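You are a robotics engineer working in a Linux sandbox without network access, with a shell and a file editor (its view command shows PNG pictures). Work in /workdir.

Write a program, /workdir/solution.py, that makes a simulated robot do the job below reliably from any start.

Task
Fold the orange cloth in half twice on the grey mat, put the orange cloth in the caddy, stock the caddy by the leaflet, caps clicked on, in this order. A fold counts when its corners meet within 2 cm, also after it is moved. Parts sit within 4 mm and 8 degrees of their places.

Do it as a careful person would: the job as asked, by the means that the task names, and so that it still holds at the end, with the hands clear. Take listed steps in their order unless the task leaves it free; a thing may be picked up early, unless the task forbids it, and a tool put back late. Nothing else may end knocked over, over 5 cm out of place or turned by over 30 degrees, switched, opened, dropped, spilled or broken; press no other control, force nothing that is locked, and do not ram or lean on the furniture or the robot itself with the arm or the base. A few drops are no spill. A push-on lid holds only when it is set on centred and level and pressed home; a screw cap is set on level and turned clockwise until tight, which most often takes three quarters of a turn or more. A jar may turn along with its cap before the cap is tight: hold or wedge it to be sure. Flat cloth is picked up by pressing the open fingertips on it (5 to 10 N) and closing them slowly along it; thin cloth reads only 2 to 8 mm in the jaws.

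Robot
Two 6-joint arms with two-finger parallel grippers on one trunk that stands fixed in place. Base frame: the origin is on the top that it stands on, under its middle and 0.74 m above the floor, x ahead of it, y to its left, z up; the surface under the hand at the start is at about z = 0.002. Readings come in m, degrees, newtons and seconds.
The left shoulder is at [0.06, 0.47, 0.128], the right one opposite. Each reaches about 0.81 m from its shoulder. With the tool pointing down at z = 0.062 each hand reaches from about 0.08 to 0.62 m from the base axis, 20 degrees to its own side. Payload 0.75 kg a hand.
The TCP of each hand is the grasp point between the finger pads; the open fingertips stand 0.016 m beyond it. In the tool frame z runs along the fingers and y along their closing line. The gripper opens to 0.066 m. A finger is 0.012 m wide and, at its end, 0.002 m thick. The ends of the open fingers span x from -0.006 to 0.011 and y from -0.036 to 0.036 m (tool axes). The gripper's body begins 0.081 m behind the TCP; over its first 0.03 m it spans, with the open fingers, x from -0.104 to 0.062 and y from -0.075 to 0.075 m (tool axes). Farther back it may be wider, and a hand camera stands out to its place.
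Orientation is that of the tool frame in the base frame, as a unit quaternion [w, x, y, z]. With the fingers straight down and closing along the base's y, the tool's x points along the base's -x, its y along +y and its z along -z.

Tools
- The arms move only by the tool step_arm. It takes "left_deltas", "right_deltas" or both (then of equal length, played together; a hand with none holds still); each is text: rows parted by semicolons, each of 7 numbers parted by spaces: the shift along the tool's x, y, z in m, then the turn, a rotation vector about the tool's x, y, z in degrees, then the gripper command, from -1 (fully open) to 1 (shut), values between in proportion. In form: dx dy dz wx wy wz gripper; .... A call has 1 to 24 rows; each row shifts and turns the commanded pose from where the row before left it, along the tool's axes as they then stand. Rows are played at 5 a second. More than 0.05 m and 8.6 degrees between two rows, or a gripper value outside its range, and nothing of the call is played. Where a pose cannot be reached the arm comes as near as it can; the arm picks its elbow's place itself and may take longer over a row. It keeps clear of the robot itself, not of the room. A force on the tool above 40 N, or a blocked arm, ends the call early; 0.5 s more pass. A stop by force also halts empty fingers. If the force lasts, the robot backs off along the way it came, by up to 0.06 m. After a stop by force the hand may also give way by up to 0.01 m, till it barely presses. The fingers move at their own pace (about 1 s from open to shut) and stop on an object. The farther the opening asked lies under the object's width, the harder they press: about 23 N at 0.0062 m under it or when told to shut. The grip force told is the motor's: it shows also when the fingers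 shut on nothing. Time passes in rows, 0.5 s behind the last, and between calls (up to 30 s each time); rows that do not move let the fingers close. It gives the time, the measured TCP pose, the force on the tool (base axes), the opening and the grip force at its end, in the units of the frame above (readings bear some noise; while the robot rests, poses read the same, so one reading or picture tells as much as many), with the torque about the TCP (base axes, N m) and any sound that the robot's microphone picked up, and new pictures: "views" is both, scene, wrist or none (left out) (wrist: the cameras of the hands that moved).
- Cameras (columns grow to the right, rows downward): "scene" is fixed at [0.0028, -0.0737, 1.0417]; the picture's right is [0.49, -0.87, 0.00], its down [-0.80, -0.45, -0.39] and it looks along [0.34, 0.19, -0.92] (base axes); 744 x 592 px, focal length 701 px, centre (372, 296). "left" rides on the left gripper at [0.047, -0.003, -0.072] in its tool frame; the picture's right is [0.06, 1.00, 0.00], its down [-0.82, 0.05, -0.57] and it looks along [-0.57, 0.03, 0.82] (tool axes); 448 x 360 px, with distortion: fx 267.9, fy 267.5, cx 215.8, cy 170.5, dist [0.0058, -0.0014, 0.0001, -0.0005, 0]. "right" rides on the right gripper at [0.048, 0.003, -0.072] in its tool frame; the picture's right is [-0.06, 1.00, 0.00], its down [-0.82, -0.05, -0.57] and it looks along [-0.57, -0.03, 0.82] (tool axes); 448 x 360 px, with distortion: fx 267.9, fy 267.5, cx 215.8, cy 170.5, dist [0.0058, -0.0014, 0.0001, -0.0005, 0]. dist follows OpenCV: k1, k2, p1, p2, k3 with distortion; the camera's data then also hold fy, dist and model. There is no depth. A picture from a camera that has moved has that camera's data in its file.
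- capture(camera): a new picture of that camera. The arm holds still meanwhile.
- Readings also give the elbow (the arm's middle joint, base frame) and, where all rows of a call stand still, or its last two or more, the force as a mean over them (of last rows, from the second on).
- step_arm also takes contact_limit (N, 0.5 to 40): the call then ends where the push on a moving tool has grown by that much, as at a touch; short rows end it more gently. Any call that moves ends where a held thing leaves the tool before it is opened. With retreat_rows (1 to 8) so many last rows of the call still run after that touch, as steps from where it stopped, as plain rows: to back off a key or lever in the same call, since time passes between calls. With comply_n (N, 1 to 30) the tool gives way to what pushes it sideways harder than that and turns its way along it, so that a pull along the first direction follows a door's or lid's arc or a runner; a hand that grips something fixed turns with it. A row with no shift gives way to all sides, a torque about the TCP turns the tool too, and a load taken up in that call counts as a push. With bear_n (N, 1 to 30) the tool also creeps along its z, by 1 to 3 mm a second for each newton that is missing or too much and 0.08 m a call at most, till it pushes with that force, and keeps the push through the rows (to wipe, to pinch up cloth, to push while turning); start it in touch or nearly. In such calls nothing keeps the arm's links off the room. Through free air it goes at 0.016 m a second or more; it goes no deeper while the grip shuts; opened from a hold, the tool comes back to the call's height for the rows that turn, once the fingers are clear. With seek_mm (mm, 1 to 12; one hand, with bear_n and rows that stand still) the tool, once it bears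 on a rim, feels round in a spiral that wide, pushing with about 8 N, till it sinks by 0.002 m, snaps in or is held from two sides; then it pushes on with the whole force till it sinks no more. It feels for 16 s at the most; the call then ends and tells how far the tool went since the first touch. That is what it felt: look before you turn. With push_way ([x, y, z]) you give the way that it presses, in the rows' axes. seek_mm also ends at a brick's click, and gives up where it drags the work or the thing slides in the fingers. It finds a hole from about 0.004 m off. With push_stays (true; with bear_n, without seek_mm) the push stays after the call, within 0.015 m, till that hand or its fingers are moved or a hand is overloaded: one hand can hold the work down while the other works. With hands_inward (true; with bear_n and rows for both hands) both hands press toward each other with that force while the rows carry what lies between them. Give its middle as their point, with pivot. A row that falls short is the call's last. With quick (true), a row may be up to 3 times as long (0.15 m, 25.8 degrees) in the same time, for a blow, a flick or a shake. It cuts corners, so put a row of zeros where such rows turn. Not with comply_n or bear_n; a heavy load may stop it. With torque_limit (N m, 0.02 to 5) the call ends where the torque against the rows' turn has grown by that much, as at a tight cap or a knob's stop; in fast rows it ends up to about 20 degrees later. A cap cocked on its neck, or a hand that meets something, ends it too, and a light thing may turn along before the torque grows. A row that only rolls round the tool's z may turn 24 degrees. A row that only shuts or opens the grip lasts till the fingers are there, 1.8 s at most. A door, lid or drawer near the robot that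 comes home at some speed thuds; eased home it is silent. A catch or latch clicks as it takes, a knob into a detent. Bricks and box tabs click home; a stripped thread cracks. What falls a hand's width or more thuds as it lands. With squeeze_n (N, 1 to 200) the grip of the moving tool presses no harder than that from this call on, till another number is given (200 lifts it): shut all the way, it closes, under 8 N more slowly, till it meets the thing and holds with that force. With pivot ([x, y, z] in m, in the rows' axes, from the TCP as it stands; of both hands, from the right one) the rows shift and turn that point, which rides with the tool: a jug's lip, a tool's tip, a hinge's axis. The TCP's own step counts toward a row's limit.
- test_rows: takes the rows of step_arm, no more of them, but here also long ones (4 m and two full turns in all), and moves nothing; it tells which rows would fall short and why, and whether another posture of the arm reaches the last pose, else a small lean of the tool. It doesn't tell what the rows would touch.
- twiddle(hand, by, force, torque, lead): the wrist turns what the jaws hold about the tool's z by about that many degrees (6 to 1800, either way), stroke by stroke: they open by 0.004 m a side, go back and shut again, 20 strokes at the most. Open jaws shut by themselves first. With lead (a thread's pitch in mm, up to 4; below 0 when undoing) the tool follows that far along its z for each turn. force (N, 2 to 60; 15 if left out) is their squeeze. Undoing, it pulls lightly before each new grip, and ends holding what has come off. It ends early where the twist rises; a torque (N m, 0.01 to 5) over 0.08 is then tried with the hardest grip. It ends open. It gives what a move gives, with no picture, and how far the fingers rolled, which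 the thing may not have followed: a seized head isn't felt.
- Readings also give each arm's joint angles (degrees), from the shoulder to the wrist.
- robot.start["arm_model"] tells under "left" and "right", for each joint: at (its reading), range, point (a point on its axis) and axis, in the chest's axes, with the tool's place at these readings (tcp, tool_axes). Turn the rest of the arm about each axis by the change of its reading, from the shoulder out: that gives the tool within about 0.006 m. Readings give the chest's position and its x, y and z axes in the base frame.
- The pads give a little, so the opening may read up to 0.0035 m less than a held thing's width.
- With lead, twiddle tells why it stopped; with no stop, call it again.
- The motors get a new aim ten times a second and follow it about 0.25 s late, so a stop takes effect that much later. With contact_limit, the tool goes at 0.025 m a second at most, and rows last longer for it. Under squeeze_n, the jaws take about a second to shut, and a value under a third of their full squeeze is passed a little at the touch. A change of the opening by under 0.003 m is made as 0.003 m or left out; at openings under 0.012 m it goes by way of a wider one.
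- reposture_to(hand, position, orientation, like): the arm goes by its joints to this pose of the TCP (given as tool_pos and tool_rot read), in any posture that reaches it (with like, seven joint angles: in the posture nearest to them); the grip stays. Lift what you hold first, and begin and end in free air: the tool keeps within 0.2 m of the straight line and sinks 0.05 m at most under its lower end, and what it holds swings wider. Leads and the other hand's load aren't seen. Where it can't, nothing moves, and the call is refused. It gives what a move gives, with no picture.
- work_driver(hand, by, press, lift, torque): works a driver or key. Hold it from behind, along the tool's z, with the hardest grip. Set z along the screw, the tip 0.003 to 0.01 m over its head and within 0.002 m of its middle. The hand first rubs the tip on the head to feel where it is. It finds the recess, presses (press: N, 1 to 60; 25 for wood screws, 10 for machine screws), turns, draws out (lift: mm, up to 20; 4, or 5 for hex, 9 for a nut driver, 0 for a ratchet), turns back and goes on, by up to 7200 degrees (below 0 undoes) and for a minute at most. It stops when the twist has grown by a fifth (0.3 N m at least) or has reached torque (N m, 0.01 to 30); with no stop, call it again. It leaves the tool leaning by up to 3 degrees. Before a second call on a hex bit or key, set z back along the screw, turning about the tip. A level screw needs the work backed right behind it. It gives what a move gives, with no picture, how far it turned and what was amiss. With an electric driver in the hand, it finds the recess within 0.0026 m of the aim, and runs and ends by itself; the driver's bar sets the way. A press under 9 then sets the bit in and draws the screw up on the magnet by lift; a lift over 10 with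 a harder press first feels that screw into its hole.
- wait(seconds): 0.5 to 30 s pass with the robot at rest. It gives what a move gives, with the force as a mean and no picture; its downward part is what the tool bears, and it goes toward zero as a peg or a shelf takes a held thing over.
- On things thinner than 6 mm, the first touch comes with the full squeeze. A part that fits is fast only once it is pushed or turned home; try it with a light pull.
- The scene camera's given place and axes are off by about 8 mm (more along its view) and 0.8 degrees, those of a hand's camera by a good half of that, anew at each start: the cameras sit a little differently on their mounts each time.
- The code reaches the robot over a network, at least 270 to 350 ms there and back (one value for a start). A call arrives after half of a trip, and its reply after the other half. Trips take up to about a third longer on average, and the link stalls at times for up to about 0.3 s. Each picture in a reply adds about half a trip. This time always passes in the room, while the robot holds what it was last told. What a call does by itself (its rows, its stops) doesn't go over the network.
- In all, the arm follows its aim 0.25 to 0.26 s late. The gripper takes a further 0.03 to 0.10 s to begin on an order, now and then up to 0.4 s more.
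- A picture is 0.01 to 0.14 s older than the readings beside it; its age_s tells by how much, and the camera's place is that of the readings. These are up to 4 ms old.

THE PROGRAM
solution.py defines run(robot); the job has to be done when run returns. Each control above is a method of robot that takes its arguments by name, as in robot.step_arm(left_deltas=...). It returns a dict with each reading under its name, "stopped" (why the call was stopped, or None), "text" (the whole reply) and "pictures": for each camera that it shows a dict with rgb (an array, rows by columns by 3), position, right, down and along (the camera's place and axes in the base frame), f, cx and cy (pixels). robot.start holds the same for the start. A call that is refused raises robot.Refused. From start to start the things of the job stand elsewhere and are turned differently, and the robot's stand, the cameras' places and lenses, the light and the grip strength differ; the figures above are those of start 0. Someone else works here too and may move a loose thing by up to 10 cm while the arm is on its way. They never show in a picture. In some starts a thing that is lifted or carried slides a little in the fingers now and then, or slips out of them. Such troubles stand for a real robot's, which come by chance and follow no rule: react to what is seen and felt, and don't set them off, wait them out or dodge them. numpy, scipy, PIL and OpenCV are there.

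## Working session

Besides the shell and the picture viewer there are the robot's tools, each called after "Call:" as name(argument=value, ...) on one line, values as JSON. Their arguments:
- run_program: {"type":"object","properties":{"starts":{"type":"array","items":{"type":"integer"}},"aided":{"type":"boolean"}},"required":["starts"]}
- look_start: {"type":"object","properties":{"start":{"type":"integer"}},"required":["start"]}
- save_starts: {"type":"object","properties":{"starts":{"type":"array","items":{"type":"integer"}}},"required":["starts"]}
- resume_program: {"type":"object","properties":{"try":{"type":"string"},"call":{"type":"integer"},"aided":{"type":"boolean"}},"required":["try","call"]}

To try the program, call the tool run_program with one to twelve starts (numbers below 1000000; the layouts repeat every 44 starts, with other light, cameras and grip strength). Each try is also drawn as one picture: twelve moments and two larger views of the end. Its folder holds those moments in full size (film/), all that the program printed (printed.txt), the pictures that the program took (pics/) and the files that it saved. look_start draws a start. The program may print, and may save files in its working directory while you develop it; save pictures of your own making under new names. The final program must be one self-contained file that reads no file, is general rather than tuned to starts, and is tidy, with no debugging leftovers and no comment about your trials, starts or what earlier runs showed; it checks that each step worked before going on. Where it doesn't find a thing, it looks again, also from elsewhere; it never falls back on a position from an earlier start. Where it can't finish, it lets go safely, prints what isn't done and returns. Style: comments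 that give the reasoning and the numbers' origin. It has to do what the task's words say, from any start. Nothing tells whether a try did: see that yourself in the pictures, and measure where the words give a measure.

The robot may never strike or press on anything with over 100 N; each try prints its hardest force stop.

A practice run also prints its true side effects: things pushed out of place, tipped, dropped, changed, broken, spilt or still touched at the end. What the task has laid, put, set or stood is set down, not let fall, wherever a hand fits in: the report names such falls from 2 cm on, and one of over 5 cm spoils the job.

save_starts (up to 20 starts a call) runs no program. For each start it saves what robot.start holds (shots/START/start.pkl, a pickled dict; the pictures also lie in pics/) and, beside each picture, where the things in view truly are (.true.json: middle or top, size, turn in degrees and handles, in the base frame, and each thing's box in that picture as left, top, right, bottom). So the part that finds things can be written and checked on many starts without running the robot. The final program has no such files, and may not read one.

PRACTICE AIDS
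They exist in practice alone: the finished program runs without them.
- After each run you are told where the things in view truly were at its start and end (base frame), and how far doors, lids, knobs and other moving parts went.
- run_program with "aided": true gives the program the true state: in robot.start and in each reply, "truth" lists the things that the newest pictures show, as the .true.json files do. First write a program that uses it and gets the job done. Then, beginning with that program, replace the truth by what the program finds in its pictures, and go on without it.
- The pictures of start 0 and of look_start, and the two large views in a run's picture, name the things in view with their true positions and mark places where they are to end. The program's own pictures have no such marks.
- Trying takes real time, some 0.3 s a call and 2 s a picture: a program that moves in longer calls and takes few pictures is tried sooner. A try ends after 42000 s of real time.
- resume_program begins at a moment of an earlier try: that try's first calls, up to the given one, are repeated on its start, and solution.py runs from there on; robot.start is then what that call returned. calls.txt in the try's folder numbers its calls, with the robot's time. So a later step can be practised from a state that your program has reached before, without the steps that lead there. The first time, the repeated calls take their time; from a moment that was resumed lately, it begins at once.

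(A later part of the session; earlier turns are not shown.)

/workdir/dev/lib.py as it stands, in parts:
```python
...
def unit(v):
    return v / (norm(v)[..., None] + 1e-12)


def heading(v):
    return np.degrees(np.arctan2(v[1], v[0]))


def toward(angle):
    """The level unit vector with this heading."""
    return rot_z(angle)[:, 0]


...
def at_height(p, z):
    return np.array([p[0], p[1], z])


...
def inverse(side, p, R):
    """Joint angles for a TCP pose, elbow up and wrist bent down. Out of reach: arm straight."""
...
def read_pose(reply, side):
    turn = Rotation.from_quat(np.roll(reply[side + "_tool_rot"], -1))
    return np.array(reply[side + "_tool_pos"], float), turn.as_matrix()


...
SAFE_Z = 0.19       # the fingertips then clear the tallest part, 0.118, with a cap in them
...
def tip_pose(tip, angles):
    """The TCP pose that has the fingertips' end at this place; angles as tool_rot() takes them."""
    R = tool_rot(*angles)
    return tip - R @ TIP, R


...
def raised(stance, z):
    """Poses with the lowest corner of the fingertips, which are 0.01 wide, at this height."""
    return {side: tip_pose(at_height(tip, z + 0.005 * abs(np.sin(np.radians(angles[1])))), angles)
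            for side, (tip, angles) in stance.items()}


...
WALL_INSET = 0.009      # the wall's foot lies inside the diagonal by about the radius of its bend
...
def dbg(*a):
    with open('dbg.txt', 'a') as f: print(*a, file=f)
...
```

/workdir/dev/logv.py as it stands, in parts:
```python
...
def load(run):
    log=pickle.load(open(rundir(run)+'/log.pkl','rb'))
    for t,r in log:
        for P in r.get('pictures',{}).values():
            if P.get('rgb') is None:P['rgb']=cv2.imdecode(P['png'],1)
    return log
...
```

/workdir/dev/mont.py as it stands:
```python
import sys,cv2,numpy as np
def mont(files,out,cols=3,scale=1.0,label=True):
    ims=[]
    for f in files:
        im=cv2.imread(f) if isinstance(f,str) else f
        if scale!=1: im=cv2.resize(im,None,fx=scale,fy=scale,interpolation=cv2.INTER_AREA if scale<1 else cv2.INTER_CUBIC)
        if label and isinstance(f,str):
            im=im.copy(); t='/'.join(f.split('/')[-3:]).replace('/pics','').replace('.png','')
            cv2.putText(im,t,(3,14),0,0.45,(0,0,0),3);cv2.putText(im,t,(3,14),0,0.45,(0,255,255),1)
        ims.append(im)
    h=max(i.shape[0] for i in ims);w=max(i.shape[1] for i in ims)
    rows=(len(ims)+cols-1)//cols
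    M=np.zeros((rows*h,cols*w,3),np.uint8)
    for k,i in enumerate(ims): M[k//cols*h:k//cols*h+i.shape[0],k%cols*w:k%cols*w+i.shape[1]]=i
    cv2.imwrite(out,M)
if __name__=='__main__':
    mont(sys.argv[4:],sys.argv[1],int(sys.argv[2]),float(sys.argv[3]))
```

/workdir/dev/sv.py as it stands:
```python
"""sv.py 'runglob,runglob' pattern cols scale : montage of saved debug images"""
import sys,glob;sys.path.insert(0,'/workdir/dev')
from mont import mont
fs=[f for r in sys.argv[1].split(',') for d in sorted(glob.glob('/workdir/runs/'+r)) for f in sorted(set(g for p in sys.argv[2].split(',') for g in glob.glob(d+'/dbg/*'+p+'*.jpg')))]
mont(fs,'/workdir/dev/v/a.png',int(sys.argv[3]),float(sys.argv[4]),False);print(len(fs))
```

```bash
cd /workdir; python - <<'EOF'
import pickle,glob,sys,numpy as np
sys.path.insert(0,'dev')
from lib import *
for f in sorted(glob.glob('shots/*/start.pkl'),key=lambda f:int(f.split('/')[1])):
    s=pickle.load(open(f,'rb'))
    print(f.split('/')[1],*[(k[0],np.round(s[k+'_joint angles']).astype(int).tolist(),np.round(inverse(k,*read_pose(s,k)))[1:3].astype(int).tolist()) for k in('left','right')])
s=pickle.load(open('shots/105/start.pkl','rb'))
print({k:v for k,v in s.items() if k.startswith('right')})
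for j in s['arm_model']['right']['joints'] if isinstance(s['arm_model']['right'],dict) and 'joints' in s['arm_model']['right'] else []: print(j)
EOF
```

```text
0 ('l', [49, -3, 0, 81, 0, 102, 49], [-3, 81]) ('r', [63, 32, 0, 46, 0, 103, 63], [32, 46])
1 ('l', [-1, -18, 0, 98, 0, 101, -1], [-18, 98]) ('r', [0, -4, 0, 99, 0, 85, 0], [-4, 99])
2 ('l', [20, 3, 0, 82, 0, 96, 19], [3, 82]) ('r', [63, 35, 0, 40, 0, 105, 63], [35, 40])
3 ('l', [38, -4, 0, 80, 0, 106, 37], [-4, 80]) ('r', [56, 41, 0, 30, 0, 110, 56], [41, 30])
4 ('l', [36, -11, 0, 82, 0, 110, 36], [-11, 82]) ('r', [56, 45, 0, 23, 0, 113, 56], [46, 23])
5 ('l', [37, -5, 0, 78, 0, 107, 37], [-5, 78]) ('r', [55, 33, 0, 45, 0, 103, 55], [33, 45])
6 ('l', [37, -7, 0, 96, 0, 92, 37], [-7, 96]) ('r', [62, 31, 0, 42, 0, 108, 62], [31, 42])
7 ('l', [37, -7, 0, 77, 0, 111, 37], [-7, 77]) ('r', [55, 31, 0, 48, 0, 102, 54], [31, 48])
8 ('l', [0, -9, 0, 88, 0, 102, 0], [-9, 88]) ('r', [64, 44, 0, 24, 0, 112, 64], [44, 24])
9 ('l', [37, -6, 0, 87, 0, 100, 37], [-6, 87]) ('r', [64, 47, 0, 19, 0, 115, 64], [47, 18])
10 ('l', [14, -5, 0, 83, 0, 103, 14], [-5, 83]) ('r', [56, 44, 0, 25, 0, 112, 56], [43, 26])
11 ('l', [29, -3, 0, 86, 0, 98, 29], [-3, 85]) ('r', [64, 39, 0, 34, 0, 108, 64], [39, 33])
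12 ('l', [12, -4, 0, 84, 0, 101, 12], [-4, 84]) ('r', [0, -4, 0, 99, 0, 86, 0], [-4, 99])
13 ('l', [33, 4, 0, 87, 0, 89, 32], [4, 87]) ('r', [63, 32, 0, 46, 0, 103, 63], [32, 46])
14 ('l', [38, -6, 0, 89, 0, 97, 38], [-5, 89]) ('r', [63, 31, 0, 48, 0, 102, 62], [31, 48])
15 ('l', [27, -14, 0, 85, 0, 110, 27], [-14, 85]) ('r', [0, -4, 0, 99, 0, 86, 0], [-4, 99])
16 ('l', [49, -2, 0, 76, 0, 108, 49], [-3, 76]) ('r', [56, 37, 0, 37, 0, 107, 55], [37, 37])
17 ('l', [18, -1, 0, 90, 0, 92, 18], [-1, 90]) ('r', [0, -4, 0, 99, 0, 86, 0], [-4, 99])
18 ('l', [36, -11, 0, 82, 0, 110, 36], [-11, 82]) ('r', [0, -4, 0, 99, 0, 85, 0], [-4, 99])
19 ('l', [39, 1, 0, 85, 0, 95, 39], [1, 85]) ('r', [56, 39, 0, 34, 0, 108, 56], [39, 34])
105 ('l', [19, 3, 0, 85, 0, 93, 19], [3, 85]) ('r', [64, 52, 0, 9, 0, 120, 64], [49, 15])
{'right_tool_pos': [0.2888, 0.0108, 0.2113], 'right_tool_rot': [-0.003, -0.002, 1.0, -0.006], 'right_contact_force': [-0.5, -0.9, -0.2], 'right_torque': [-0.13, 0.05, -0.01], 'right_opening': 0.0659, 'right_grasp_force': 0.0, 'right_joint angles': [64.5, 52.0, 0.0, 9.1, 0.1, 119.8, 64.4], 'right_elbow': [0.177, -0.2241, 0.266]}
```

```bash
cd /workdir; ls runs/145_start94/pics/*.png | sed -n 50,70p | xargs -n1 basename | tr '\n' ' '; python - <<'EOF'
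import sys;sys.path.insert(0,'/workdir/dev')
from mont import mont
d='/workdir/runs/145_start94/'
mont([d+'dbg/028_S_laid.jpg',d+'dbg/048_S_laid.jpg',d+'dbg/080_S_laid.jpg',d+'pics/070_left.png',d+'pics/110_right.png',d+'pics/107_right.png'],'/workdir/dev/v/a.png',3,.8,False)
EOF
grep -h "out of reach\|was blocked" runs/13[0-9]_*/dbg.txt runs/14[0-4]_*/dbg.txt | wc -l; grep -c "out of reach\|was blocked" runs/13[0-9]_*/dbg.txt runs/14[0-5]_*/dbg.txt | grep -v ":0"
```

```text
101_right.png 102_right.png 104_left.png 104_right.png 107_left.png 107_right.png 108_right.png 109_right.png 110_right.png 113_left.png 113_right.png 114_right.png 115_right.png 117_right.png 119_left.png 119_right.png 120_right.png 122_right.png 123_right.png 125_left.png 125_right.png 64
runs/137_start50/dbg.txt:2
runs/137_start58/dbg.txt:1
runs/137_start59/dbg.txt:1
runs/138_start48/dbg.txt:13
runs/142_start96/dbg.txt:1
runs/143_start93/dbg.txt:7
runs/143_start96/dbg.txt:19
runs/143_start99/dbg.txt:15
runs/144_start104/dbg.txt:1
runs/144_start93/dbg.txt:4
runs/145_start102/dbg.txt:4
runs/145_start105/dbg.txt:84
runs/145_start89/dbg.txt:1
runs/145_start92/dbg.txt:1
```

View /workdir/dev/v/a.png

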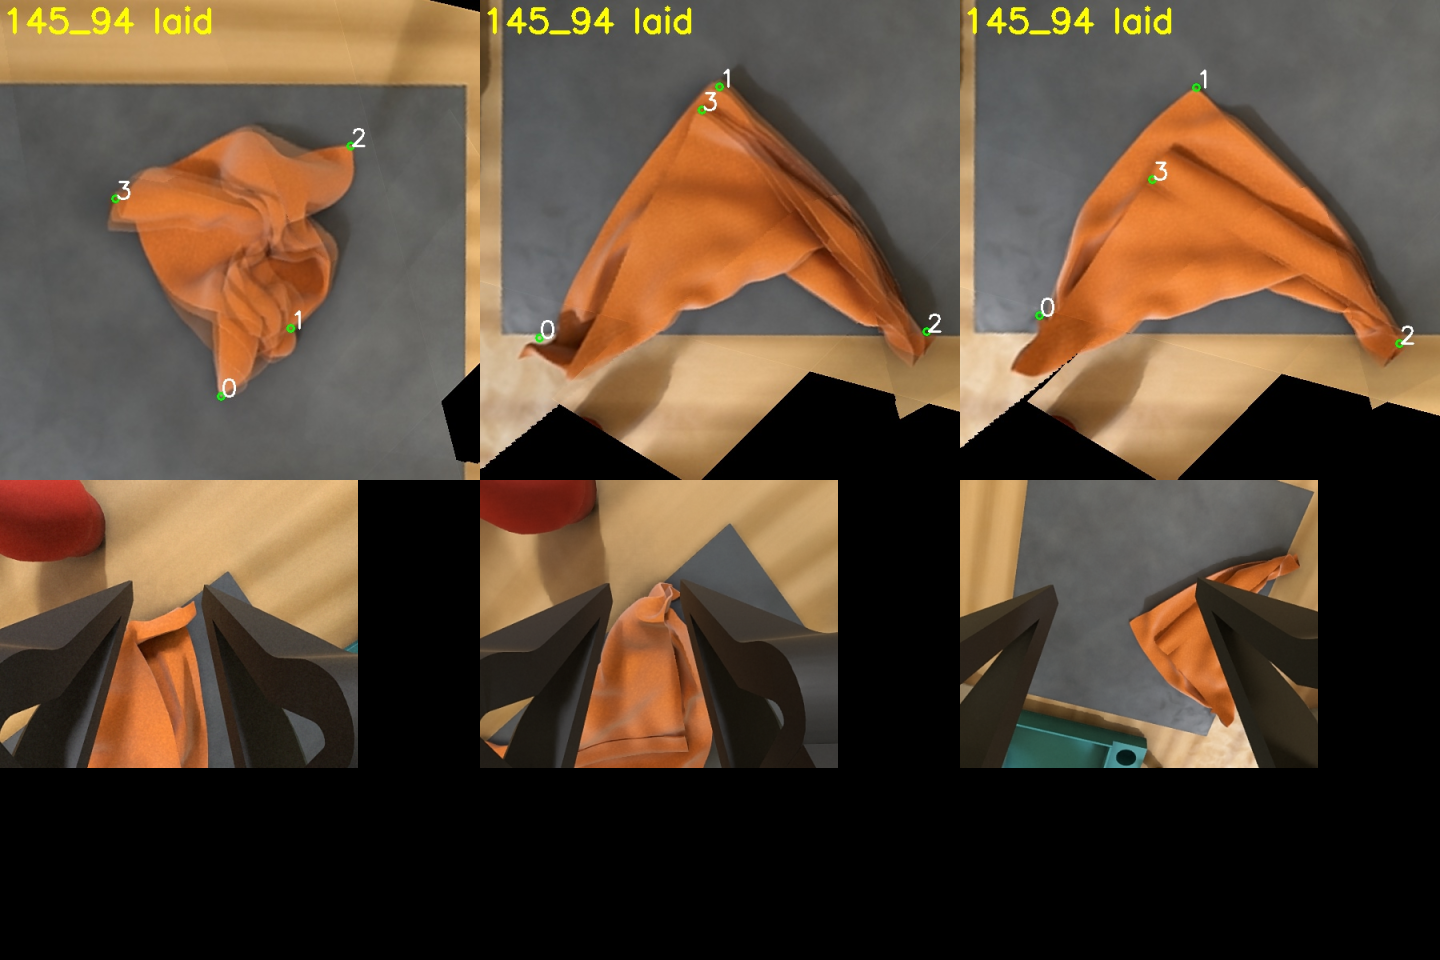

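```bash
cd /workdir; grep -n "out of reach\|was blocked" runs/145_start{102,89,92}/dbg.txt runs/137_start{50,58,59}/dbg.txt | sed 's/^runs.//; s/dbg.txt//; s/hand out of reach, approached as far as the arm can//' | cut -c1-300; python dev/sv.py '145_start105,145_start102,145_start90,145_start143' S_strip,S_packet,S_tray 5 .45
```

```text
145_start102/:127: 73  215 l n14 [ 0.2346 -0.0521  0.0021] e [42.4 -6.4 -7.7 -2.1 -1.2  1.5] F [7.4, -7.7, 6.9] op 0.0 11.6 {'bear_n': 4} ['left : row 12 (row 12: joint 6 at its end (1 is at the shoulder); short by 0.006 m and 0.0 degrees)']
145_start102/:128: 73  215 r n14 [ 0.2254 -0.2988  0.0044] e [19.9  6.2 -4.5  1.5 -1.8 -0.5] F [9.3, 4.3, 10.2] op 0.0 20.8 {'bear_n': 4} ['left : row 12 (row 12: joint 6 at its end (1 is at the shoulder); short by 0.006 m and 0.0 degrees)']
145_start102/:131: 75  218 r n24 [ 0.2137 -0.3043  0.1212] e [-161.4  -49.5 -105.    17.6  -12.7  -96.1] F [0.6, -0.6, -2.8] op 0.066 0.1  ['left : row 3 (row 3: joint 6 at its end (1 is at the shoulder); short by 0.029 m and 1.0 degrees)']
145_start102/:132: 75  218 l n24 [ 0.2075 -0.0511  0.0895] e [ -88.7 -385.8 -161.2   -7.4    9.   113. ] F [1.1, -1.1, -3.2] op 0.066 0.0  ['left : row 3 (row 3: joint 6 at its end (1 is at the shoulder); short by 0.029 m and 1.0 degrees)']
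145_start89/:166: 79  256 r n3 [ 0.4781 -0.1304  0.1862] e [-0.2 -2.9  1.4 -0.2  0.5 -0.6] F [-5.2, -2.0, -1.7] op 0.06 0.2  ['right : row 3 (row 3: the arm is stretched; short by 0.005 m and 0.0 degrees)']
145_start92/:193:103  310 r n5 [ 0.4816 -0.1263  0.0636] e [ 0.3 -2.8 -8.1 -0.2  0.5  0.6] F [5.3, 1.6, -3.0] op 0.0601 0.0  ['right : row 4 (row 4: the arm is stretched; short by 0.008 m and 1.0 degrees)']
137_start50/:316:182  523 r n24 [ 0.3949 -0.2382  0.1647] e [  1.4 -48.3 -65.4 -13.1  17.1 108.3] F [0.2, -0.2, -3.6] op 0.0659 0.1  ['right : row 4 (row 4: joint 6 at its end (1 is at the shoulder); short by 0.01 m and 1.0 degrees)']
137_start50/:317:182  523 l n24 [0.3003 0.3605 0.254 ] e [ 2.6 -0.3  0.  -0.   0.4  0.1] F [0.0, -0.3, -0.3] op 0.0659 0.2  ['right : row 4 (row 4: joint 6 at its end (1 is at the shoulder); short by 0.01 m and 1.0 degrees)']
137_start58/:1274:## STOP the strip lies out of reach
137_start59/:33: 25   90 l n5 [0.1369 0.3562 0.1674] e [ -7.9 -10.4   1.8  -1.    0.1   0.5] F [-0.6, -0.9, 3.4] op 0.0661 0.1  ["left : row 4 (row 4: the arm can't take that pose from this posture; short by 0.006 m and 2.0 degrees)"]
10
```

View /workdir/dev/v/a.png

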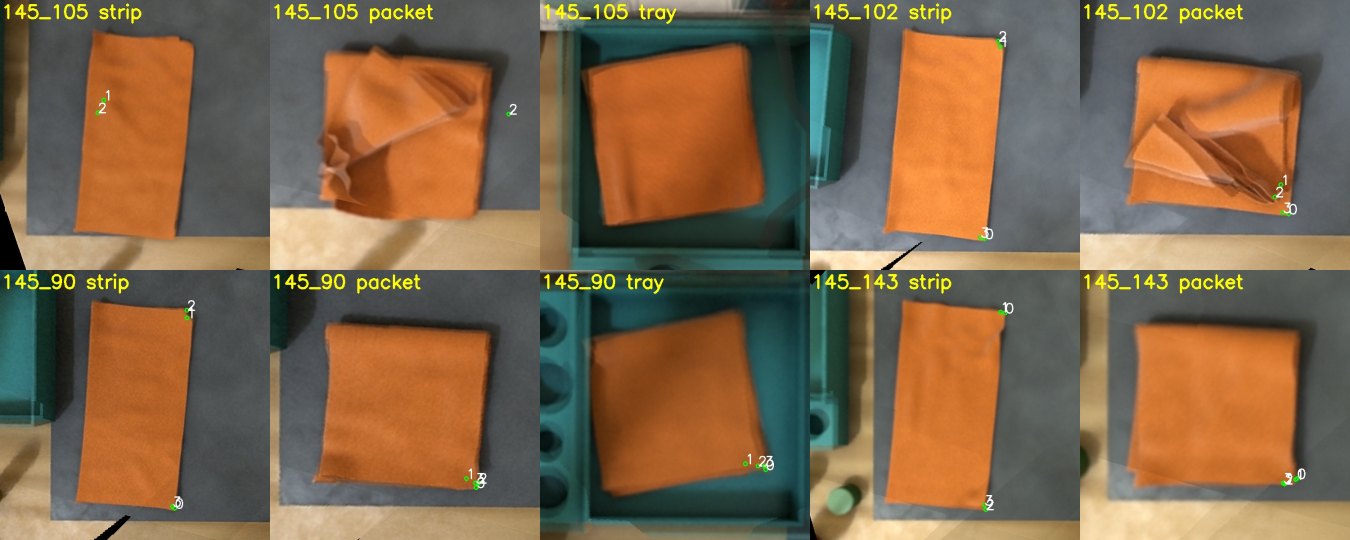

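```bash
cd /workdir; ls runs/145_start102/dbg | tr '\n' ' '; sed -n '/sheet strip/,/sheet packet/p' runs/145_start102/dbg.txt | cut -c1-170 | grep -v "^plan" | head -70; sed -n 188,203p runs/145_start92/dbg.txt | cut -c1-150; sed -n 120,200p dev/hook.py
```

```text
028_S_laid.jpg 065_S_laid.jpg 082_S_laid.jpg 104_S_strip.jpg 121_T_down.jpg 130_T_low.jpg 143_T_edges.jpg 147_S_packet.jpg sheet strip 0.531 [142, 286, 145, 279] [4, 3, 10, 1] MIS 8 unseen 0
saved strip 104 303.7
rel start [[3, 132, 4], [-1, 138, 6], [1, -138, 4], [7, -140, 9]]
theta [-15, 40, -5] 22/-32 15/-33 7/-34 3/-34 2/-34 2/-26 R 39/-3
106  311 r n24 [ 0.4702 -0.2233  0.1916] e [-0.8 -1.3 -1.4 -0.3  0.3 -0.2] F [-8.0, -2.2, -2.8] op 0.0596 0.1  
107  313 r n3 [ 0.4854 -0.2279  0.1892] e [-0.1 -1.5 -0.8 -0.1  0.3 -0.4] F [-9.7, -3.7, -2.5] op 0.0596 0.1  
108  318 l n21 [ 0.4726 -0.0837  0.0568] e [-0.   0.3 -3.4  0.1  0.3  0.1] F [-4.9, 9.4, 0.5] op 0.0255 0.1  
still 167 179
109  320 l n5 [ 0.4738 -0.0838  0.0246] e [1.1 0.2 2.4 0.1 0.1 0.2] F [-0.6, -0.4, 2.3] op 0.0255 0.1  
110  322 l n2 [ 0.4726 -0.0836  0.0173] e [-0.2  0.3 -0.9  0.4 -0.2  0. ] F [0.2, -1.1, 3.0] op 0.0255 0.2  
111  323 l n2 [ 0.473  -0.0837  0.0142] e [ 0.3  0.4 -0.1 -0.2  0.  -0. ] F [-0.3, 0.1, 2.1] op 0.0255 0.1  
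112  325 l n5 [ 0.4731 -0.0844  0.0054] e [ 0.1 -0.7 -8.8 -0.2 -0.1 -0.1] F [-2.0, 1.9, 6.4] op 0.0258 0.7 {'squeeze_n': 200, 'bear_n': 3, 'push_way': [0.6402, 0.0906, 0.
113  327 l n4 [ 0.4739 -0.0956  0.0053] e [ 4.4  2.3 -0.1 -0.3 -0.1  0.5] F [-3.7, 8.2, 3.0] op 0.0129 0.0 {'squeeze_n': 200, 'bear_n': 3, 'push_way': [0.642, 0.0932, 0.7
114  329 l n1 [ 0.4703 -0.0993  0.0057] e [-3.7 -3.7  0.3  0.  -0.4 -0.4] F [-2.4, 4.9, 4.6] op 0.0018 25.9 {'squeeze_n': 20, 'bear_n': 3, 'push_way': [0.642, 0.0932, 0.7
115  330 l n2 [ 0.4644 -0.0933  0.0069] e [  0.2   2.6 -11.    0.6   0.6   0. ] F [6.6, -13.4, -3.0] op 0.0018 26.0  
116  334 l n12 [ 0.4076 -0.1432  0.0697] e [ 0.8  0.8 -0.5  0.4 -0.1 -0.1] F [6.8, -11.8, -0.1] op 0.0018 26.2  
117  335 r n5 [ 0.4732 -0.2279  0.0743] e [-1.7 -0.3  1.4 -0.1 -0.3  0.1] F [2.2, 1.3, 2.5] op 0.0596 0.1  
118  338 r n6 [ 0.4607 -0.2087  0.0333] e [ 1.3  0.5  0.4 -0.2  0.  -0. ] F [2.1, 0.3, 1.2] op 0.0596 0.1  
119  339 r n2 [ 0.4595 -0.2089  0.0267] e [ 0.1  0.3 -0.2  0.   0.1 -0.1] F [-0.5, -0.9, 0.8] op 0.0596 0.0  
120  340 r n2 [ 0.4597 -0.2088  0.0193] e [ 0.2  0.3  0.4  0.2 -0.3  0.2] F [0.7, 0.4, 2.2] op 0.0596 0.0  
rel down [[-4, 127, 20], [-6, 131, 25], [1, -138, 3], [6, -139, 9]]
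123  344 r n9 [ 0.4539 -0.2132  0.0176] e [-0.3  0.1 -1.7 -0.2  0.2  0.2] F [10.2, 4.0, 1.1] op 0.0133 0.0 {'squeeze_n': 200} 
124  346 r n1 [ 0.4541 -0.2136  0.0186] e [ 0.1 -0.4  1.   0.2 -0.2  0.1] F [7.5, 2.9, -0.1] op 0.0023 26.1 {'squeeze_n': 20} 
pinch 0.0018 0.0023
rel shut [[7, 123, 27], [3, 121, 32], [1, -138, 3], [6, -139, 9]]
126  352 l n24 [ 0.2946 -0.0771  0.0453] e [-1.3  0.2 -2.9 -0.1 -0.   0.1] F [0.5, -1.7, 2.0] op 0.0018 26.3  
126  352 r n24 [ 0.2636 -0.1907  0.0495] e [-0.2  1.6  0.8  0.3  0.4 -0.3] F [1.3, 0.9, 1.9] op 0.0023 25.8  
127  354 l n4 [ 0.2818 -0.0762  0.0312] e [-1.5  0.   0.1 -0.3 -0.  -0.1] F [0.5, -0.7, 2.1] op 0.0018 25.9  
127  354 r n4 [ 0.2409 -0.1903  0.0306] e [ 0.2 -0.   0.6 -0.1  0.2 -0.2] F [-0.1, -1.6, 0.3] op 0.0023 26.1  
128  355 l n4 [ 0.2784 -0.0755  0.0192] e [ 0.1  0.1 -0.8  0.1  0.1 -0.1] F [-3.5, 5.8, 0.1] op 0.0018 26.3  
128  355 r n4 [ 0.2359 -0.188   0.0169] e [ 0.2  1.7  1.   0.3  0.  -0.2] F [-0.1, 0.4, 1.8] op 0.0023 25.7  
rel low [[1, -117, 29], [-6, -117, 30], [1, -137, 3], [6, -138, 9]]
pinch [0.0018, 0.0023] 0.0169
131  358 l n1 [ 0.279  -0.0755  0.0192] e [ 0.6  0.   0.1  0.1 -0.1 -0.1] F [-1.6, 4.3, 0.7] op 0.026 0.0  
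131  358 r n1 [ 0.2363 -0.1885  0.0154] e [ 0.3 -0.4 -1.6 -0.1 -0.1 -0. ] F [0.6, -0.6, 1.5] op 0.0122 0.1  
132  360 r n4 [ 0.2442 -0.1913  0.0239] e [-1.2 -1.9 -0.7 -0.5  0.1 -0.1] F [0.5, -1.0, -3.7] op 0.0398 0.0  
133  363 l n14 [ 0.2784 -0.0753  0.1353] e [-0.5  0.2 -3.8  0.4  0.2 -0.1] F [0.6, -2.3, -3.0] op 0.026 0.0  
133  363 r n14 [ 0.2246 -0.1908  0.0836] e [ 0.3 -1.3 -0.2 -0.1  0.4  0.4] F [0.7, 0.5, -3.2] op 0.0398 0.1  
rel laid [[1, -114, 30], [-6, -117, 33], [1, -138, 3], [6, -139, 9]]
135  368 l n18 [0.2958 0.3638 0.2521] e [-2.   3.2 -1.9 -0.8  0.2  0.5] F [4.0, -1.6, 0.3] op 0.026 0.1  
136  372 r n11 [ 0.2142 -0.188   0.0447] e [-0.4  0.2 -0.3 -0.2 -0.4  0.1] F [-1.4, -4.3, -1.2] op 0.0159 0.1  
137  373 r n4 [ 0.2141 -0.1858  0.0216] e [-0.4  2.2  1.7  0.5 -0.1 -0.1] F [0.7, 0.8, 2.5] op 0.0159 0.2  
138  374 r n2 [ 0.2156 -0.188   0.0157] e [ 1.2  0.1 -0.3  0.1  0.1 -0.2] F [0.5, 0.2, 1.4] op 0.0159 0.1  
139  376 r n2 [ 0.2143 -0.1879  0.0124] e [-0.1  0.2  0.4  0.1 -0.   0.1] F [1.4, 0.9, 2.2] op 0.0159 0.0  
140  378 r n7 [ 0.2144 -0.1877  0.0053] e [ 0.1  0.3 -7.1 -0.  -0.   0.1] F [-0.7, -1.6, 11.2] op 0.0159 0.0 {'bear_n': 5, 'push_way': [0.0011, -0.0013, 1.0]} 
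141  380 r n5 [ 0.2129 -0.1902  0.0502] e [-1.5 -2.4 -5.2 -0.5  0.2 -0.1] F [-0.3, -0.5, -3.6] op 0.0159 0.1  
rel patted [[-3, -114, 19], [-7, -125, 23], [1, -138, 3], [6, -139, 6]]
143  383 r n9 [ 0.1645 -0.1852  0.0314] e [ 2.2  1.9  2.5  0.2 -0.2  0.1] F [0.2, 0.7, 1.4] op 0.066 0.0  
pinch edges 3.2 3.2
144  389 r n24 [ 0.3864 -0.2612  0.2292] e [-0.8 -1.1 -1.5 -0.1  0.2 -0.2] F [-5.0, -4.7, -3.8] op 0.066 0.1  
144  389 l n24 [0.2976 0.3573 0.2525] e [-0.2 -3.5 -1.5 -0.   0.1 -0.2] F [-2.7, 1.7, -2.7] op 0.066 0.0  
145  390 r n2 [ 0.3868 -0.2612  0.2295] e [-0.4 -1.1 -1.2 -0.1  0.2 -0.1] F [-4.8, -4.7, -2.6] op 0.066 0.1  
145  390 l n2 [0.2977 0.3573 0.2527] e [-0.1 -3.5 -1.3 -0.  -0.1 -0.1] F [-2.9, 2.1, -2.4] op 0.066 0.0  
146  394 r n13 [ 0.3154 -0.2363  0.2311] e [ 0.6  0.7  0.4  0.3 -0.1  0. ] F [4.1, 4.9, 1.7] op 0.066 0.1  
147  398 r n13 [ 0.299  -0.1635  0.2304] e [ 0.5 -0.6 -0.4 -0.3  0.  -0.1] F [6.2, 5.9, 2.5] op 0.066 0.1  
## packet
cloth [[205, -196, 6], [231, -189, 19], [220, -184, 23], [206, -191, 3]] 0.24 0.036 sides [ 6 30 13 25] diag [26 30]
sheet packet 0.248 [143, 129, 149, 130] [2, 2, 6, 5] MIS 29 unseen 0
 98  298 l n5 [0.4987 0.0196 0.0098] e [ 1.3 -2.  -6.2 -0.3 -0.1 -0.1] F [-2.2, 2.5, 12.6] op 0.027 1.2 {'squeeze_n': 200, 'bear_n': 3, 'push_way': [0
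 99  300 l n4 [0.4993 0.0122 0.0079] e [ 1.4  6.4 -1.8  0.7  0.2  0.1] F [-4.6, 6.9, 1.5] op 0.0127 0.2 {'squeeze_n': 200, 'bear_n': 3, 'push_way': [0
100  302 l n1 [0.4988 0.0103 0.0071] e [-0.5 -1.9 -0.8  0.1 -0.1  0. ] F [-5.6, 8.0, 6.5] op 0.0027 23.8 {'squeeze_n': 20, 'bear_n': 3, 'push_way': [0
101  303 l n2 [0.4908 0.01   0.0119] e [-0.4  0.4 -6.1 -0.3  0.4  0.3] F [6.9, -8.2, -1.0] op 0.0024 24.0  
102  307 l n16 [ 0.4218 -0.0475  0.0791] e [-3.6  0.2 -3.6  0.5 -0.3 -0.6] F [4.0, -5.8, -1.2] op 0.0022 23.7  
103  310 r n5 [ 0.4816 -0.1263  0.0636] e [ 0.3 -2.8 -8.1 -0.2  0.5  0.6] F [5.3, 1.6, -3.0] op 0.0601 0.0  ['right hand out of reach, approached as f
104  312 r n6 [ 0.4734 -0.1001  0.0629] e [ 1.6  2.1 30.2  1.  -2.5 -0.5] F [-8.3, -4.5, 0.0] op 0.0601 0.1  
105  313 r n3 [ 0.472  -0.1011  0.0124] e [  1.1   1.4 -14.6  -0.2   0.9   0.1] F [3.7, 2.3, 1.0] op 0.0601 0.1  
106  314 r n2 [ 0.4701 -0.1041  0.0229] e [-0.9 -1.7 -4.  -0.3  0.8 -0.5] F [2.8, 1.6, -2.9] op 0.0601 0.1  
107  316 r n2 [ 0.4711 -0.1024  0.0223] e [-0.2 -0.   3.4  0.3 -0.6  0.3] F [0.3, -0.5, 2.3] op 0.0601 0.0  
rel down [[2, 134, 17], [-1, 133, 15], [3, -139, 3], [1, -135, 8]]
110  320 r n9 [ 0.4651 -0.1067  0.0234] e [-0.8  0.4  1.2 -0.4  0.1 -0.2] F [11.9, 6.6, -1.4] op 0.0127 0.0 {'squeeze_n': 200} 
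111  322 r n1 [ 0.4645 -0.1071  0.0231] e [-0.6 -0.4 -0.3  0.2  0.   0. ] F [10.0, 6.3, -0.6] op 0.0027 24.0 {'squeeze_n': 20} 
pinch 0.0022 0.0027
rel shut [[10, 120, 23], [10, 121, 19], [3, -139, 3], [1, -135, 8]]
113  328 l n24 [0.2913 0.0164 0.0508] e [-4.3 -5.9  2.4 -0.7 -0.  -0.6] F [-0.5, -4.6, 2.5] op 0.0022 23.8  
FILM=[0]
def dbg_leg(arms,k):
    if not FILM[0]:return
    r=arms.robot.capture(camera='scene');P=r['pictures']['scene'];t=dbg_truth('orange cloth');c=np.array(t['own_corners']);D=norm(c[:,None]-c)
    m=np.array(t['centre'])-P['position'];u=int(P['cx']+P['f']*(m@P['right'])/(m@P['along']));v=int(P['cy']+P['f']*(m@P['down'])/(m@P['along']))
    im=np.pad(P['rgb'][...,::-1],((200,200),(200,200),(0,0)))[v+90:v+310,u+90:u+310];im=cv2.resize(np.ascontiguousarray(im),(600,600),interpolation=cv2.INTER_CUBIC)
    cv2.putText(im,'leg%d %d'%(k,D.max()*1e3),(3,40),0,1.4,(0,255,255),3);dbg_img('S_leg',im);dbg('leg',k,(c*1e3).round().astype(int).tolist(),[(arms.tip(s)*1e3).round().astype(int).tolist() for s in SHOULDER])
def variant(V):
    """next variant of a batch of resumes"""
    try:k=int(open('/workdir/dev/count').read())
    except Exception:k=0
    open('/workdir/dev/count','w').write(str(k+1));dbg('pinch variant',V[k%len(V)]);return V[k%len(V)]

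def dbg_snap(arms,name,side='right'):
    im=cv2.resize(np.ascontiguousarray(arms.view(side).rgb[0:300,70:370,::-1]),(600,600),interpolation=cv2.INTER_CUBIC);cv2.putText(im,dbg_name()+' '+name,(3,40),0,1.4,(0,255,255),3);dbg_img('T_'+name.replace(' ',''),im)
REL={}
def dbg_rel(arms,tag,inward=None):
    """corners as upper 1, lower 1, lower 2, upper 2: outward, along, up"""
    if 'truth' not in LOG[0][1]:return
    arms.robot.capture(camera='scene');c=np.array(dbg_truth('orange cloth')['own_corners'])
    if inward is not None:REL['u']=-toward(inward)
    u=REL['u'];v=np.cross(UP,u)
    if tag=='start':
        a=[k for k in range(4) if c[k]@v>c.mean(0)@v];pairs=[(k,[j for j in((k+1)%4,(k-1)%4) if j not in a][0]) for k in a];pairs.sort(key=lambda p:-c[list(p),2].sum()-.3*(c[list(p)]@u).sum())
        REL['k']=[pairs[0][0],pairs[1][0],pairs[1][1],pairs[0][1]]
    c=c[REL['k']]
    if inward is not None:REL['o']=c[1:3].mean(0)
    o=REL['o'];dbg('rel',tag,(np.c_[(c-o)@u,(c-o)@v,c[:,2]]*1e3).round().astype(int).tolist())
def dbg_ends(arms,points,ways,tag):
    for p,way in zip(points,ways):
        R=tool_rot(way,0);cam=at_height(p,.13)-toward(way)*.045;pose=cam-R@[.047,0,-.072],R;arms.jaws['right']=FULL_OPENING
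        if reachable('right',*pose):
            travel(arms,{'right':pose},look=True);dbg_snap(arms,tag);LOG[-1][1]['_end']=(tag,p,way)

def dbg_second(st,page):
    f=lambda R:'%d/%d'%(np.degrees(np.arcsin(R[0,2])),np.degrees(np.arcsin(R[1,2])))
    dbg('theta',st and [int(wrap(a)) for a in st['left'][1]],page and ' '.join(f(R) for _,R in page['left'])+' R '+f(page['right'][-1][1]))

MORE=[0]
def dbg_more(arms,tag,side='right'):
    if MORE[0]:
        if tag in('wall','o40','up'):dbg_rel(arms,tag)
        dbg_snap(arms,'m'+tag,side)
        if tag in('low','o40','up'):dbg_snap(arms,'m'+tag+'r','right')
def dbg_trail(arms):
    if not MORE[0]:return
    arms.robot.capture(camera='scene');c=np.array(dbg_truth('orange cloth')['own_corners']);d=arms.tip('left')-c.mean(0);h=heading(d)
    c=c[REL['k']] if REL else c;f=(c[:2].mean(0)-c[2:].mean(0))@rot_z(h)
    dbg('pinch h%d m%d f%d,%d'%(h,1e3*norm(c[:,None]-c).max(),f[0]*1e3,f[1]*1e3))
```

```bash
cd /workdir; python - <<'EOF'
import sys,numpy as np
sys.path.insert(0,'dev')
from lib import *
for x,y in((.478,-.13),(.49,-.13),(.50,-.13),(.49,-.11),(.478,-.165)):
    f2=np.array([x,y,0.003]);along=-toward(-6);across=toward(84)
    diagonal, foot = unit(along + across), f2 + unit(along - across) * WALL_INSET
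    out=[]
    for lean in(35,25,15):
      out.append([int(inverse('right',*raised({'right':(foot+diagonal*w,(heading(diagonal),lean,10))},z)['right'])[2]) for w,z in((.006,.07),(.006,.05),(.03,.03),(.03,.016))])
    print(x,y,out,int(inverse('right',*tip_pose(at_height(f2, SAFE_Z), (heading(along + across), 35, 0)))[2]))
EOF
for d in runs/137_* runs/145_*; do grep -A0 -h "^rel down" -B1 $d/dbg.txt | grep " r n" | awk -v d=${d##*start} '{printf "%s:%s%s ", d,$5,$6}'; done; echo; python dev/sv.py '145_start102,145_start105,145_start92' T_down,T_low,T_edges 5 .45
```

```text
0.478 -0.13 [[41, 44, 48, 49], [40, 43, 47, 49], [39, 43, 46, 48]] 23
0.49 -0.13 [[32, 36, 42, 43], [31, 35, 41, 42], [30, 35, 40, 42]] 11
0.5 -0.13 [[19, 26, 35, 36], [17, 26, 34, 36], [16, 26, 33, 35]] 11
0.49 -0.11 [[18, 25, 33, 35], [11, 23, 31, 33], [11, 21, 29, 31]] 11
0.478 -0.165 [[50, 52, 57, 58], [50, 53, 57, 58], [51, 53, 57, 58]] 38
44:[0.4499 45:[0.4649 46:[0.4554 47:[0.4634 49:[0.4614 50:[0.4522 50:[0.4494 51:[0.459 52:[0.4548 55:[0.4549 58:[0.4854 58:[0.4859 58:[0.4843 58:[0.4859 58:[0.4813 59:[0.4564 101:[0.4607 102:[0.4597 105:[0.4403 143:[0.4512 89:[0.4623 90:[0.4532 92:[0.4711 95:[0.4598 97:[0.4573 98:[0.4595 
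12
```

View /workdir/dev/v/a.png

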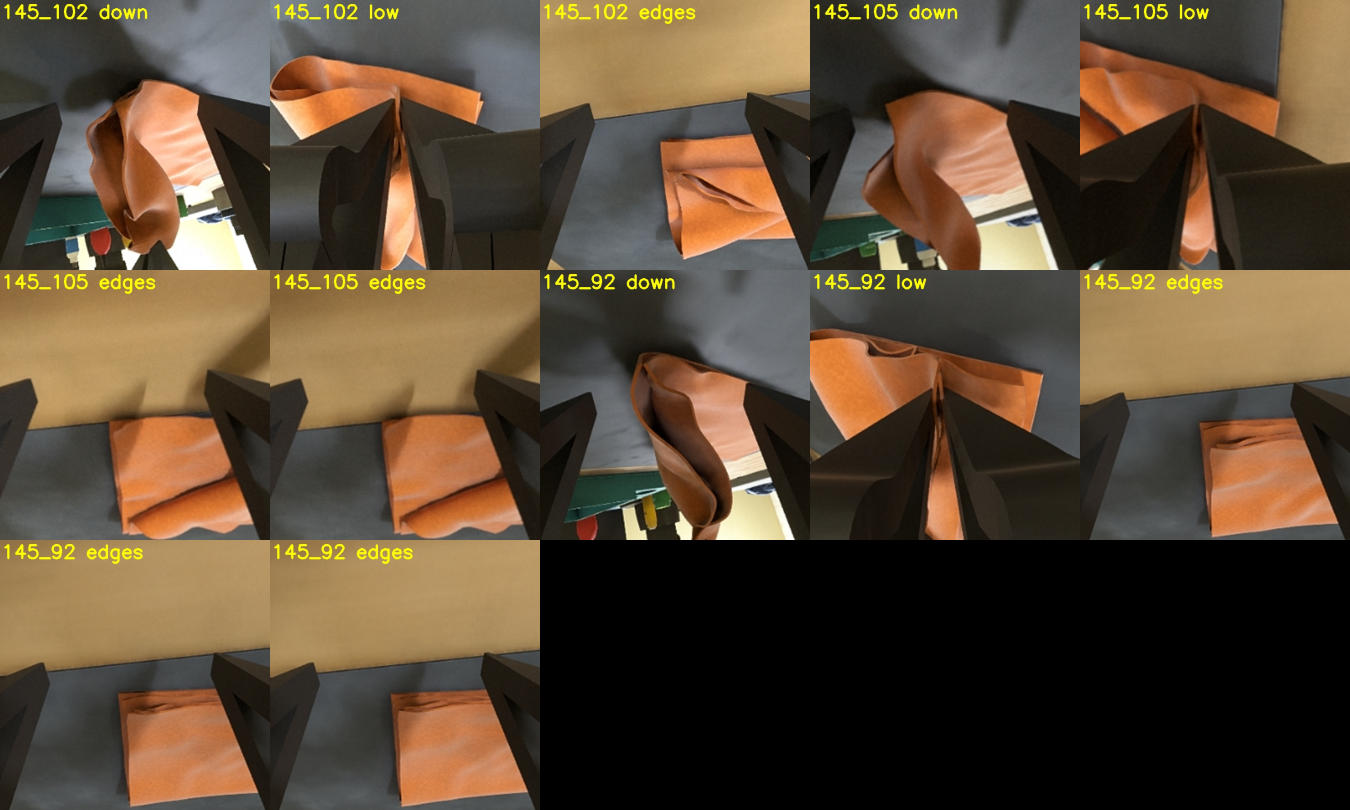

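```bash
cd /workdir; cat > dev/t30.py <<'EOF'
import glob,re,cv2,numpy as np,sys,pickle
from scipy import ndimage
sys.path.insert(0,'/workdir/dev')
from mont import mont
tag=sys.argv[1];rows=[]
for d in sorted(glob.glob('/workdir/runs/*')):
    n=int(d.split('/')[-1].split('_')[0])
    if n<int(sys.argv[2]):continue
    fs=sorted(glob.glob(d+'/dbg/*S_%s.jpg'%tag))
    try:ls=[l for l in open(d+'/dbg.txt') if l.startswith('sheet '+tag)]
    except Exception:continue
    if len(fs)!=len(ls):continue
    for f,l in zip(fs,ls):
        m=re.match(r'sheet \w+ ([\d.]+) (\[.*?\]) (\[.*?\]) (?:MIS (\d+))?',l)
        if not m or not m[4]:continue
        area,sides,gaps,mis=float(m[1]),np.array(eval(m[2])),np.array(eval(m[3])),int(m[4])
        if tag=='packet':ok=.252<area<.3 and np.abs(sides-139).max()<22 and gaps.max()<14 and gaps[1]<11
        elif tag=='strip':ok=.48<area<.57 and np.abs(sides-[142,282,142,282]).max()<18 and gaps.max()<17
        else:ok=.19<area<.31
        k=240 if tag!='strip' else 380
        im=cv2.resize(cv2.imread(f),(k,k),interpolation=cv2.INTER_AREA).astype(float)+4
        o=(im[...,2]>1.35*im[...,1])&(im[...,2]>1.9*im[...,0]);lab,c=ndimage.label(o)
        if not c:continue
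        o=ndimage.binary_fill_holes(lab==np.argmax(np.bincount(lab[o])));ins=ndimage.distance_transform_edt(o)>18
        if ins.sum()<100:continue
        L=np.log(im.sum(2));dark=ndimage.grey_closing(L,15)-L
        rows.append((np.sum(dark[ins]>.15),np.sum(dark[ins]>.25),mis,ok,f))
rows.sort(reverse=True);ok=[r for r in rows if r[3]]
print(len(rows),len(ok));print([(int(r[0]),int(r[1]),r[2]) for r in ok[:40]]);print('bad ok',[(int(r[0]),r[2]) for r in ok if r[2]>=20])
ims=[]
for r in ok[:20]:
    im=cv2.imread(r[4]);cv2.putText(im,'%d %d M%d'%r[:3],(3,580),0,1.8,(255,255,255),4);ims.append(im)
mont(ims,'/workdir/dev/v/a.png',5,.42,False)
EOF
python dev/t30.py packet 100
```

```text
88 62
[(981, 461, 25), (930, 486, 13), (870, 456, 168), (853, 415, 15), (833, 120, 33), (823, 192, 18), (818, 400, 20), (772, 312, 16), (519, 0, 19), (477, 160, 15), (404, 18, 11), (388, 99, 14), (290, 0, 12), (282, 70, 14), (266, 14, 15), (261, 70, 18), (218, 1, 15), (189, 18, 17), (187, 37, 20), (184, 38, 20), (125, 0, 11), (121, 0, 18), (113, 45, 15), (111, 1, 12), (109, 1, 10), (76, 0, 11), (66, 0, 20), (62, 20, 9), (47, 0, 15), (40, 0, 14), (34, 0, 15), (29, 0, 13), (29, 0, 13), (27, 0, 15), (26, 0, 9), (17, 0, 9), (16, 0, 15), (14, 0, 12), (13, 0, 14), (11, 0, 11)]
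bad ok [(981, 25), (870, 168), (833, 33), (818, 20), (187, 20), (184, 20), (66, 20)]
```

View /workdir/dev/v/a.png

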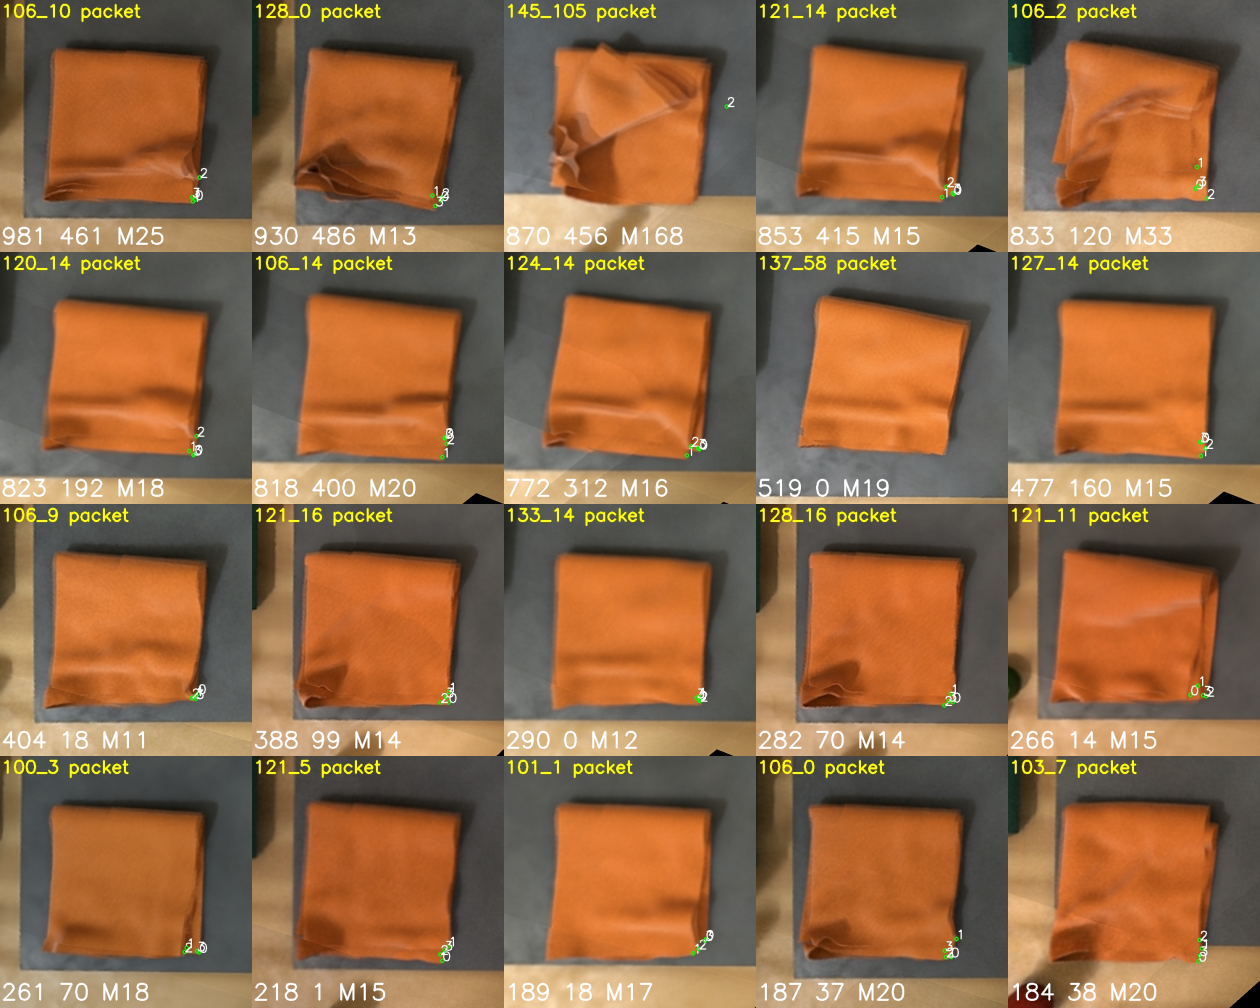

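```bash
cd /workdir; python dev/t30.py tray 100; grep -n "class Map" -A32 src/b_view.py; grep -n "self.light\|def orange" -A2 src/b_view.py | head -30
```

```text
66 64
[(2532, 1946, 29), (1536, 554, 145), (791, 320, 20), (659, 208, 41), (423, 27, 33), (210, 2, 26), (197, 0, 36), (176, 0, 24), (176, 0, 18), (161, 46, 19), (160, 0, 26), (158, 0, 26), (153, 1, 19), (105, 35, 93), (77, 3, 11), (53, 0, 18), (52, 0, 11), (50, 0, 17), (26, 0, 67), (25, 0, 17), (24, 0, 40), (16, 0, 23), (15, 4, 42), (8, 0, 18), (7, 0, 59), (4, 0, 19), (3, 0, 14), (2, 0, 16), (1, 0, 30), (1, 0, 23), (0, 0, 26), (0, 0, 23), (0, 0, 22), (0, 0, 21), (0, 0, 20), (0, 0, 20), (0, 0, 18), (0, 0, 17), (0, 0, 17), (0, 0, 16)]
bad ok [(2532, 29), (1536, 145), (791, 20), (659, 41), (423, 33), (210, 26), (197, 36), (176, 24), (160, 26), (158, 26), (105, 93), (26, 67), (24, 40), (16, 23), (15, 42), (7, 59), (1, 30), (1, 23), (0, 26), (0, 23), (0, 22), (0, 21), (0, 20), (0, 20)]
395:class Map:
396-    """A square grid over the table, for what the views show as seen from straight above."""
397-
398-    def __init__(self, low, high, cell):
399-        self.low, self.cell = np.array(low[:2], float), cell
400-        self.shape = tuple(np.ceil((np.array(high[:2]) - self.low) / cell).astype(int)[::-1])
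401-
402-    def points(self, z):
403-        rows, columns = np.indices(self.shape)
404-        return self.to_table(np.stack([columns, rows], -1), z)
405-
406-    def to_table(self, cells, z):
407-        xy = self.low + np.asarray(cells) * self.cell
408-        return np.concatenate([xy, np.full_like(xy[..., :1], z)], axis=-1)
409-
410-    def to_cells(self, points):
411-        return (np.asarray(points)[..., :2] - self.low) / self.cell
412-
413-    def warp(self, view, image, z):
414-        """The image on the plane at height z, and where the view sees that plane."""
415-        points = self.points(z)
416-        return sample(image.astype(np.float32), view.pixels(points)), view.sees(points)
417-
418-
419-TABLE = Map((-0.1, -0.65), (0.7, 0.65), 0.005)
420-
421-
422-def find_rectangle(views, colour, half, z):
423-    """x, y and yaw (up to half a turn) of the rectangle that this colour fills best, or None."""
424-    votes, seen = np.zeros(TABLE.shape), np.zeros(TABLE.shape)
425-    for view in views:
426-        mask, visible = TABLE.warp(view, colour(view), z)
427-        votes += (2 * mask - 1) * visible
116:        self.light = np.log(level)
117-        self.red, self.blue = np.log(red / green), np.log(blue / green)
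118-        # Differences instead of ratios keep a blurred edge in its place.
--
121:        self.table_light = np.median(self.light[wood] if wood.mean() > 0.02 else self.light)
122-
123-    def place(self):
--
202:    def orange(self):
203-        return (self.red > 0.2 - 0.36 * self.blue) & (self.blue < -0.2) & (self.red < -1.5 * self.blue)
204-
```

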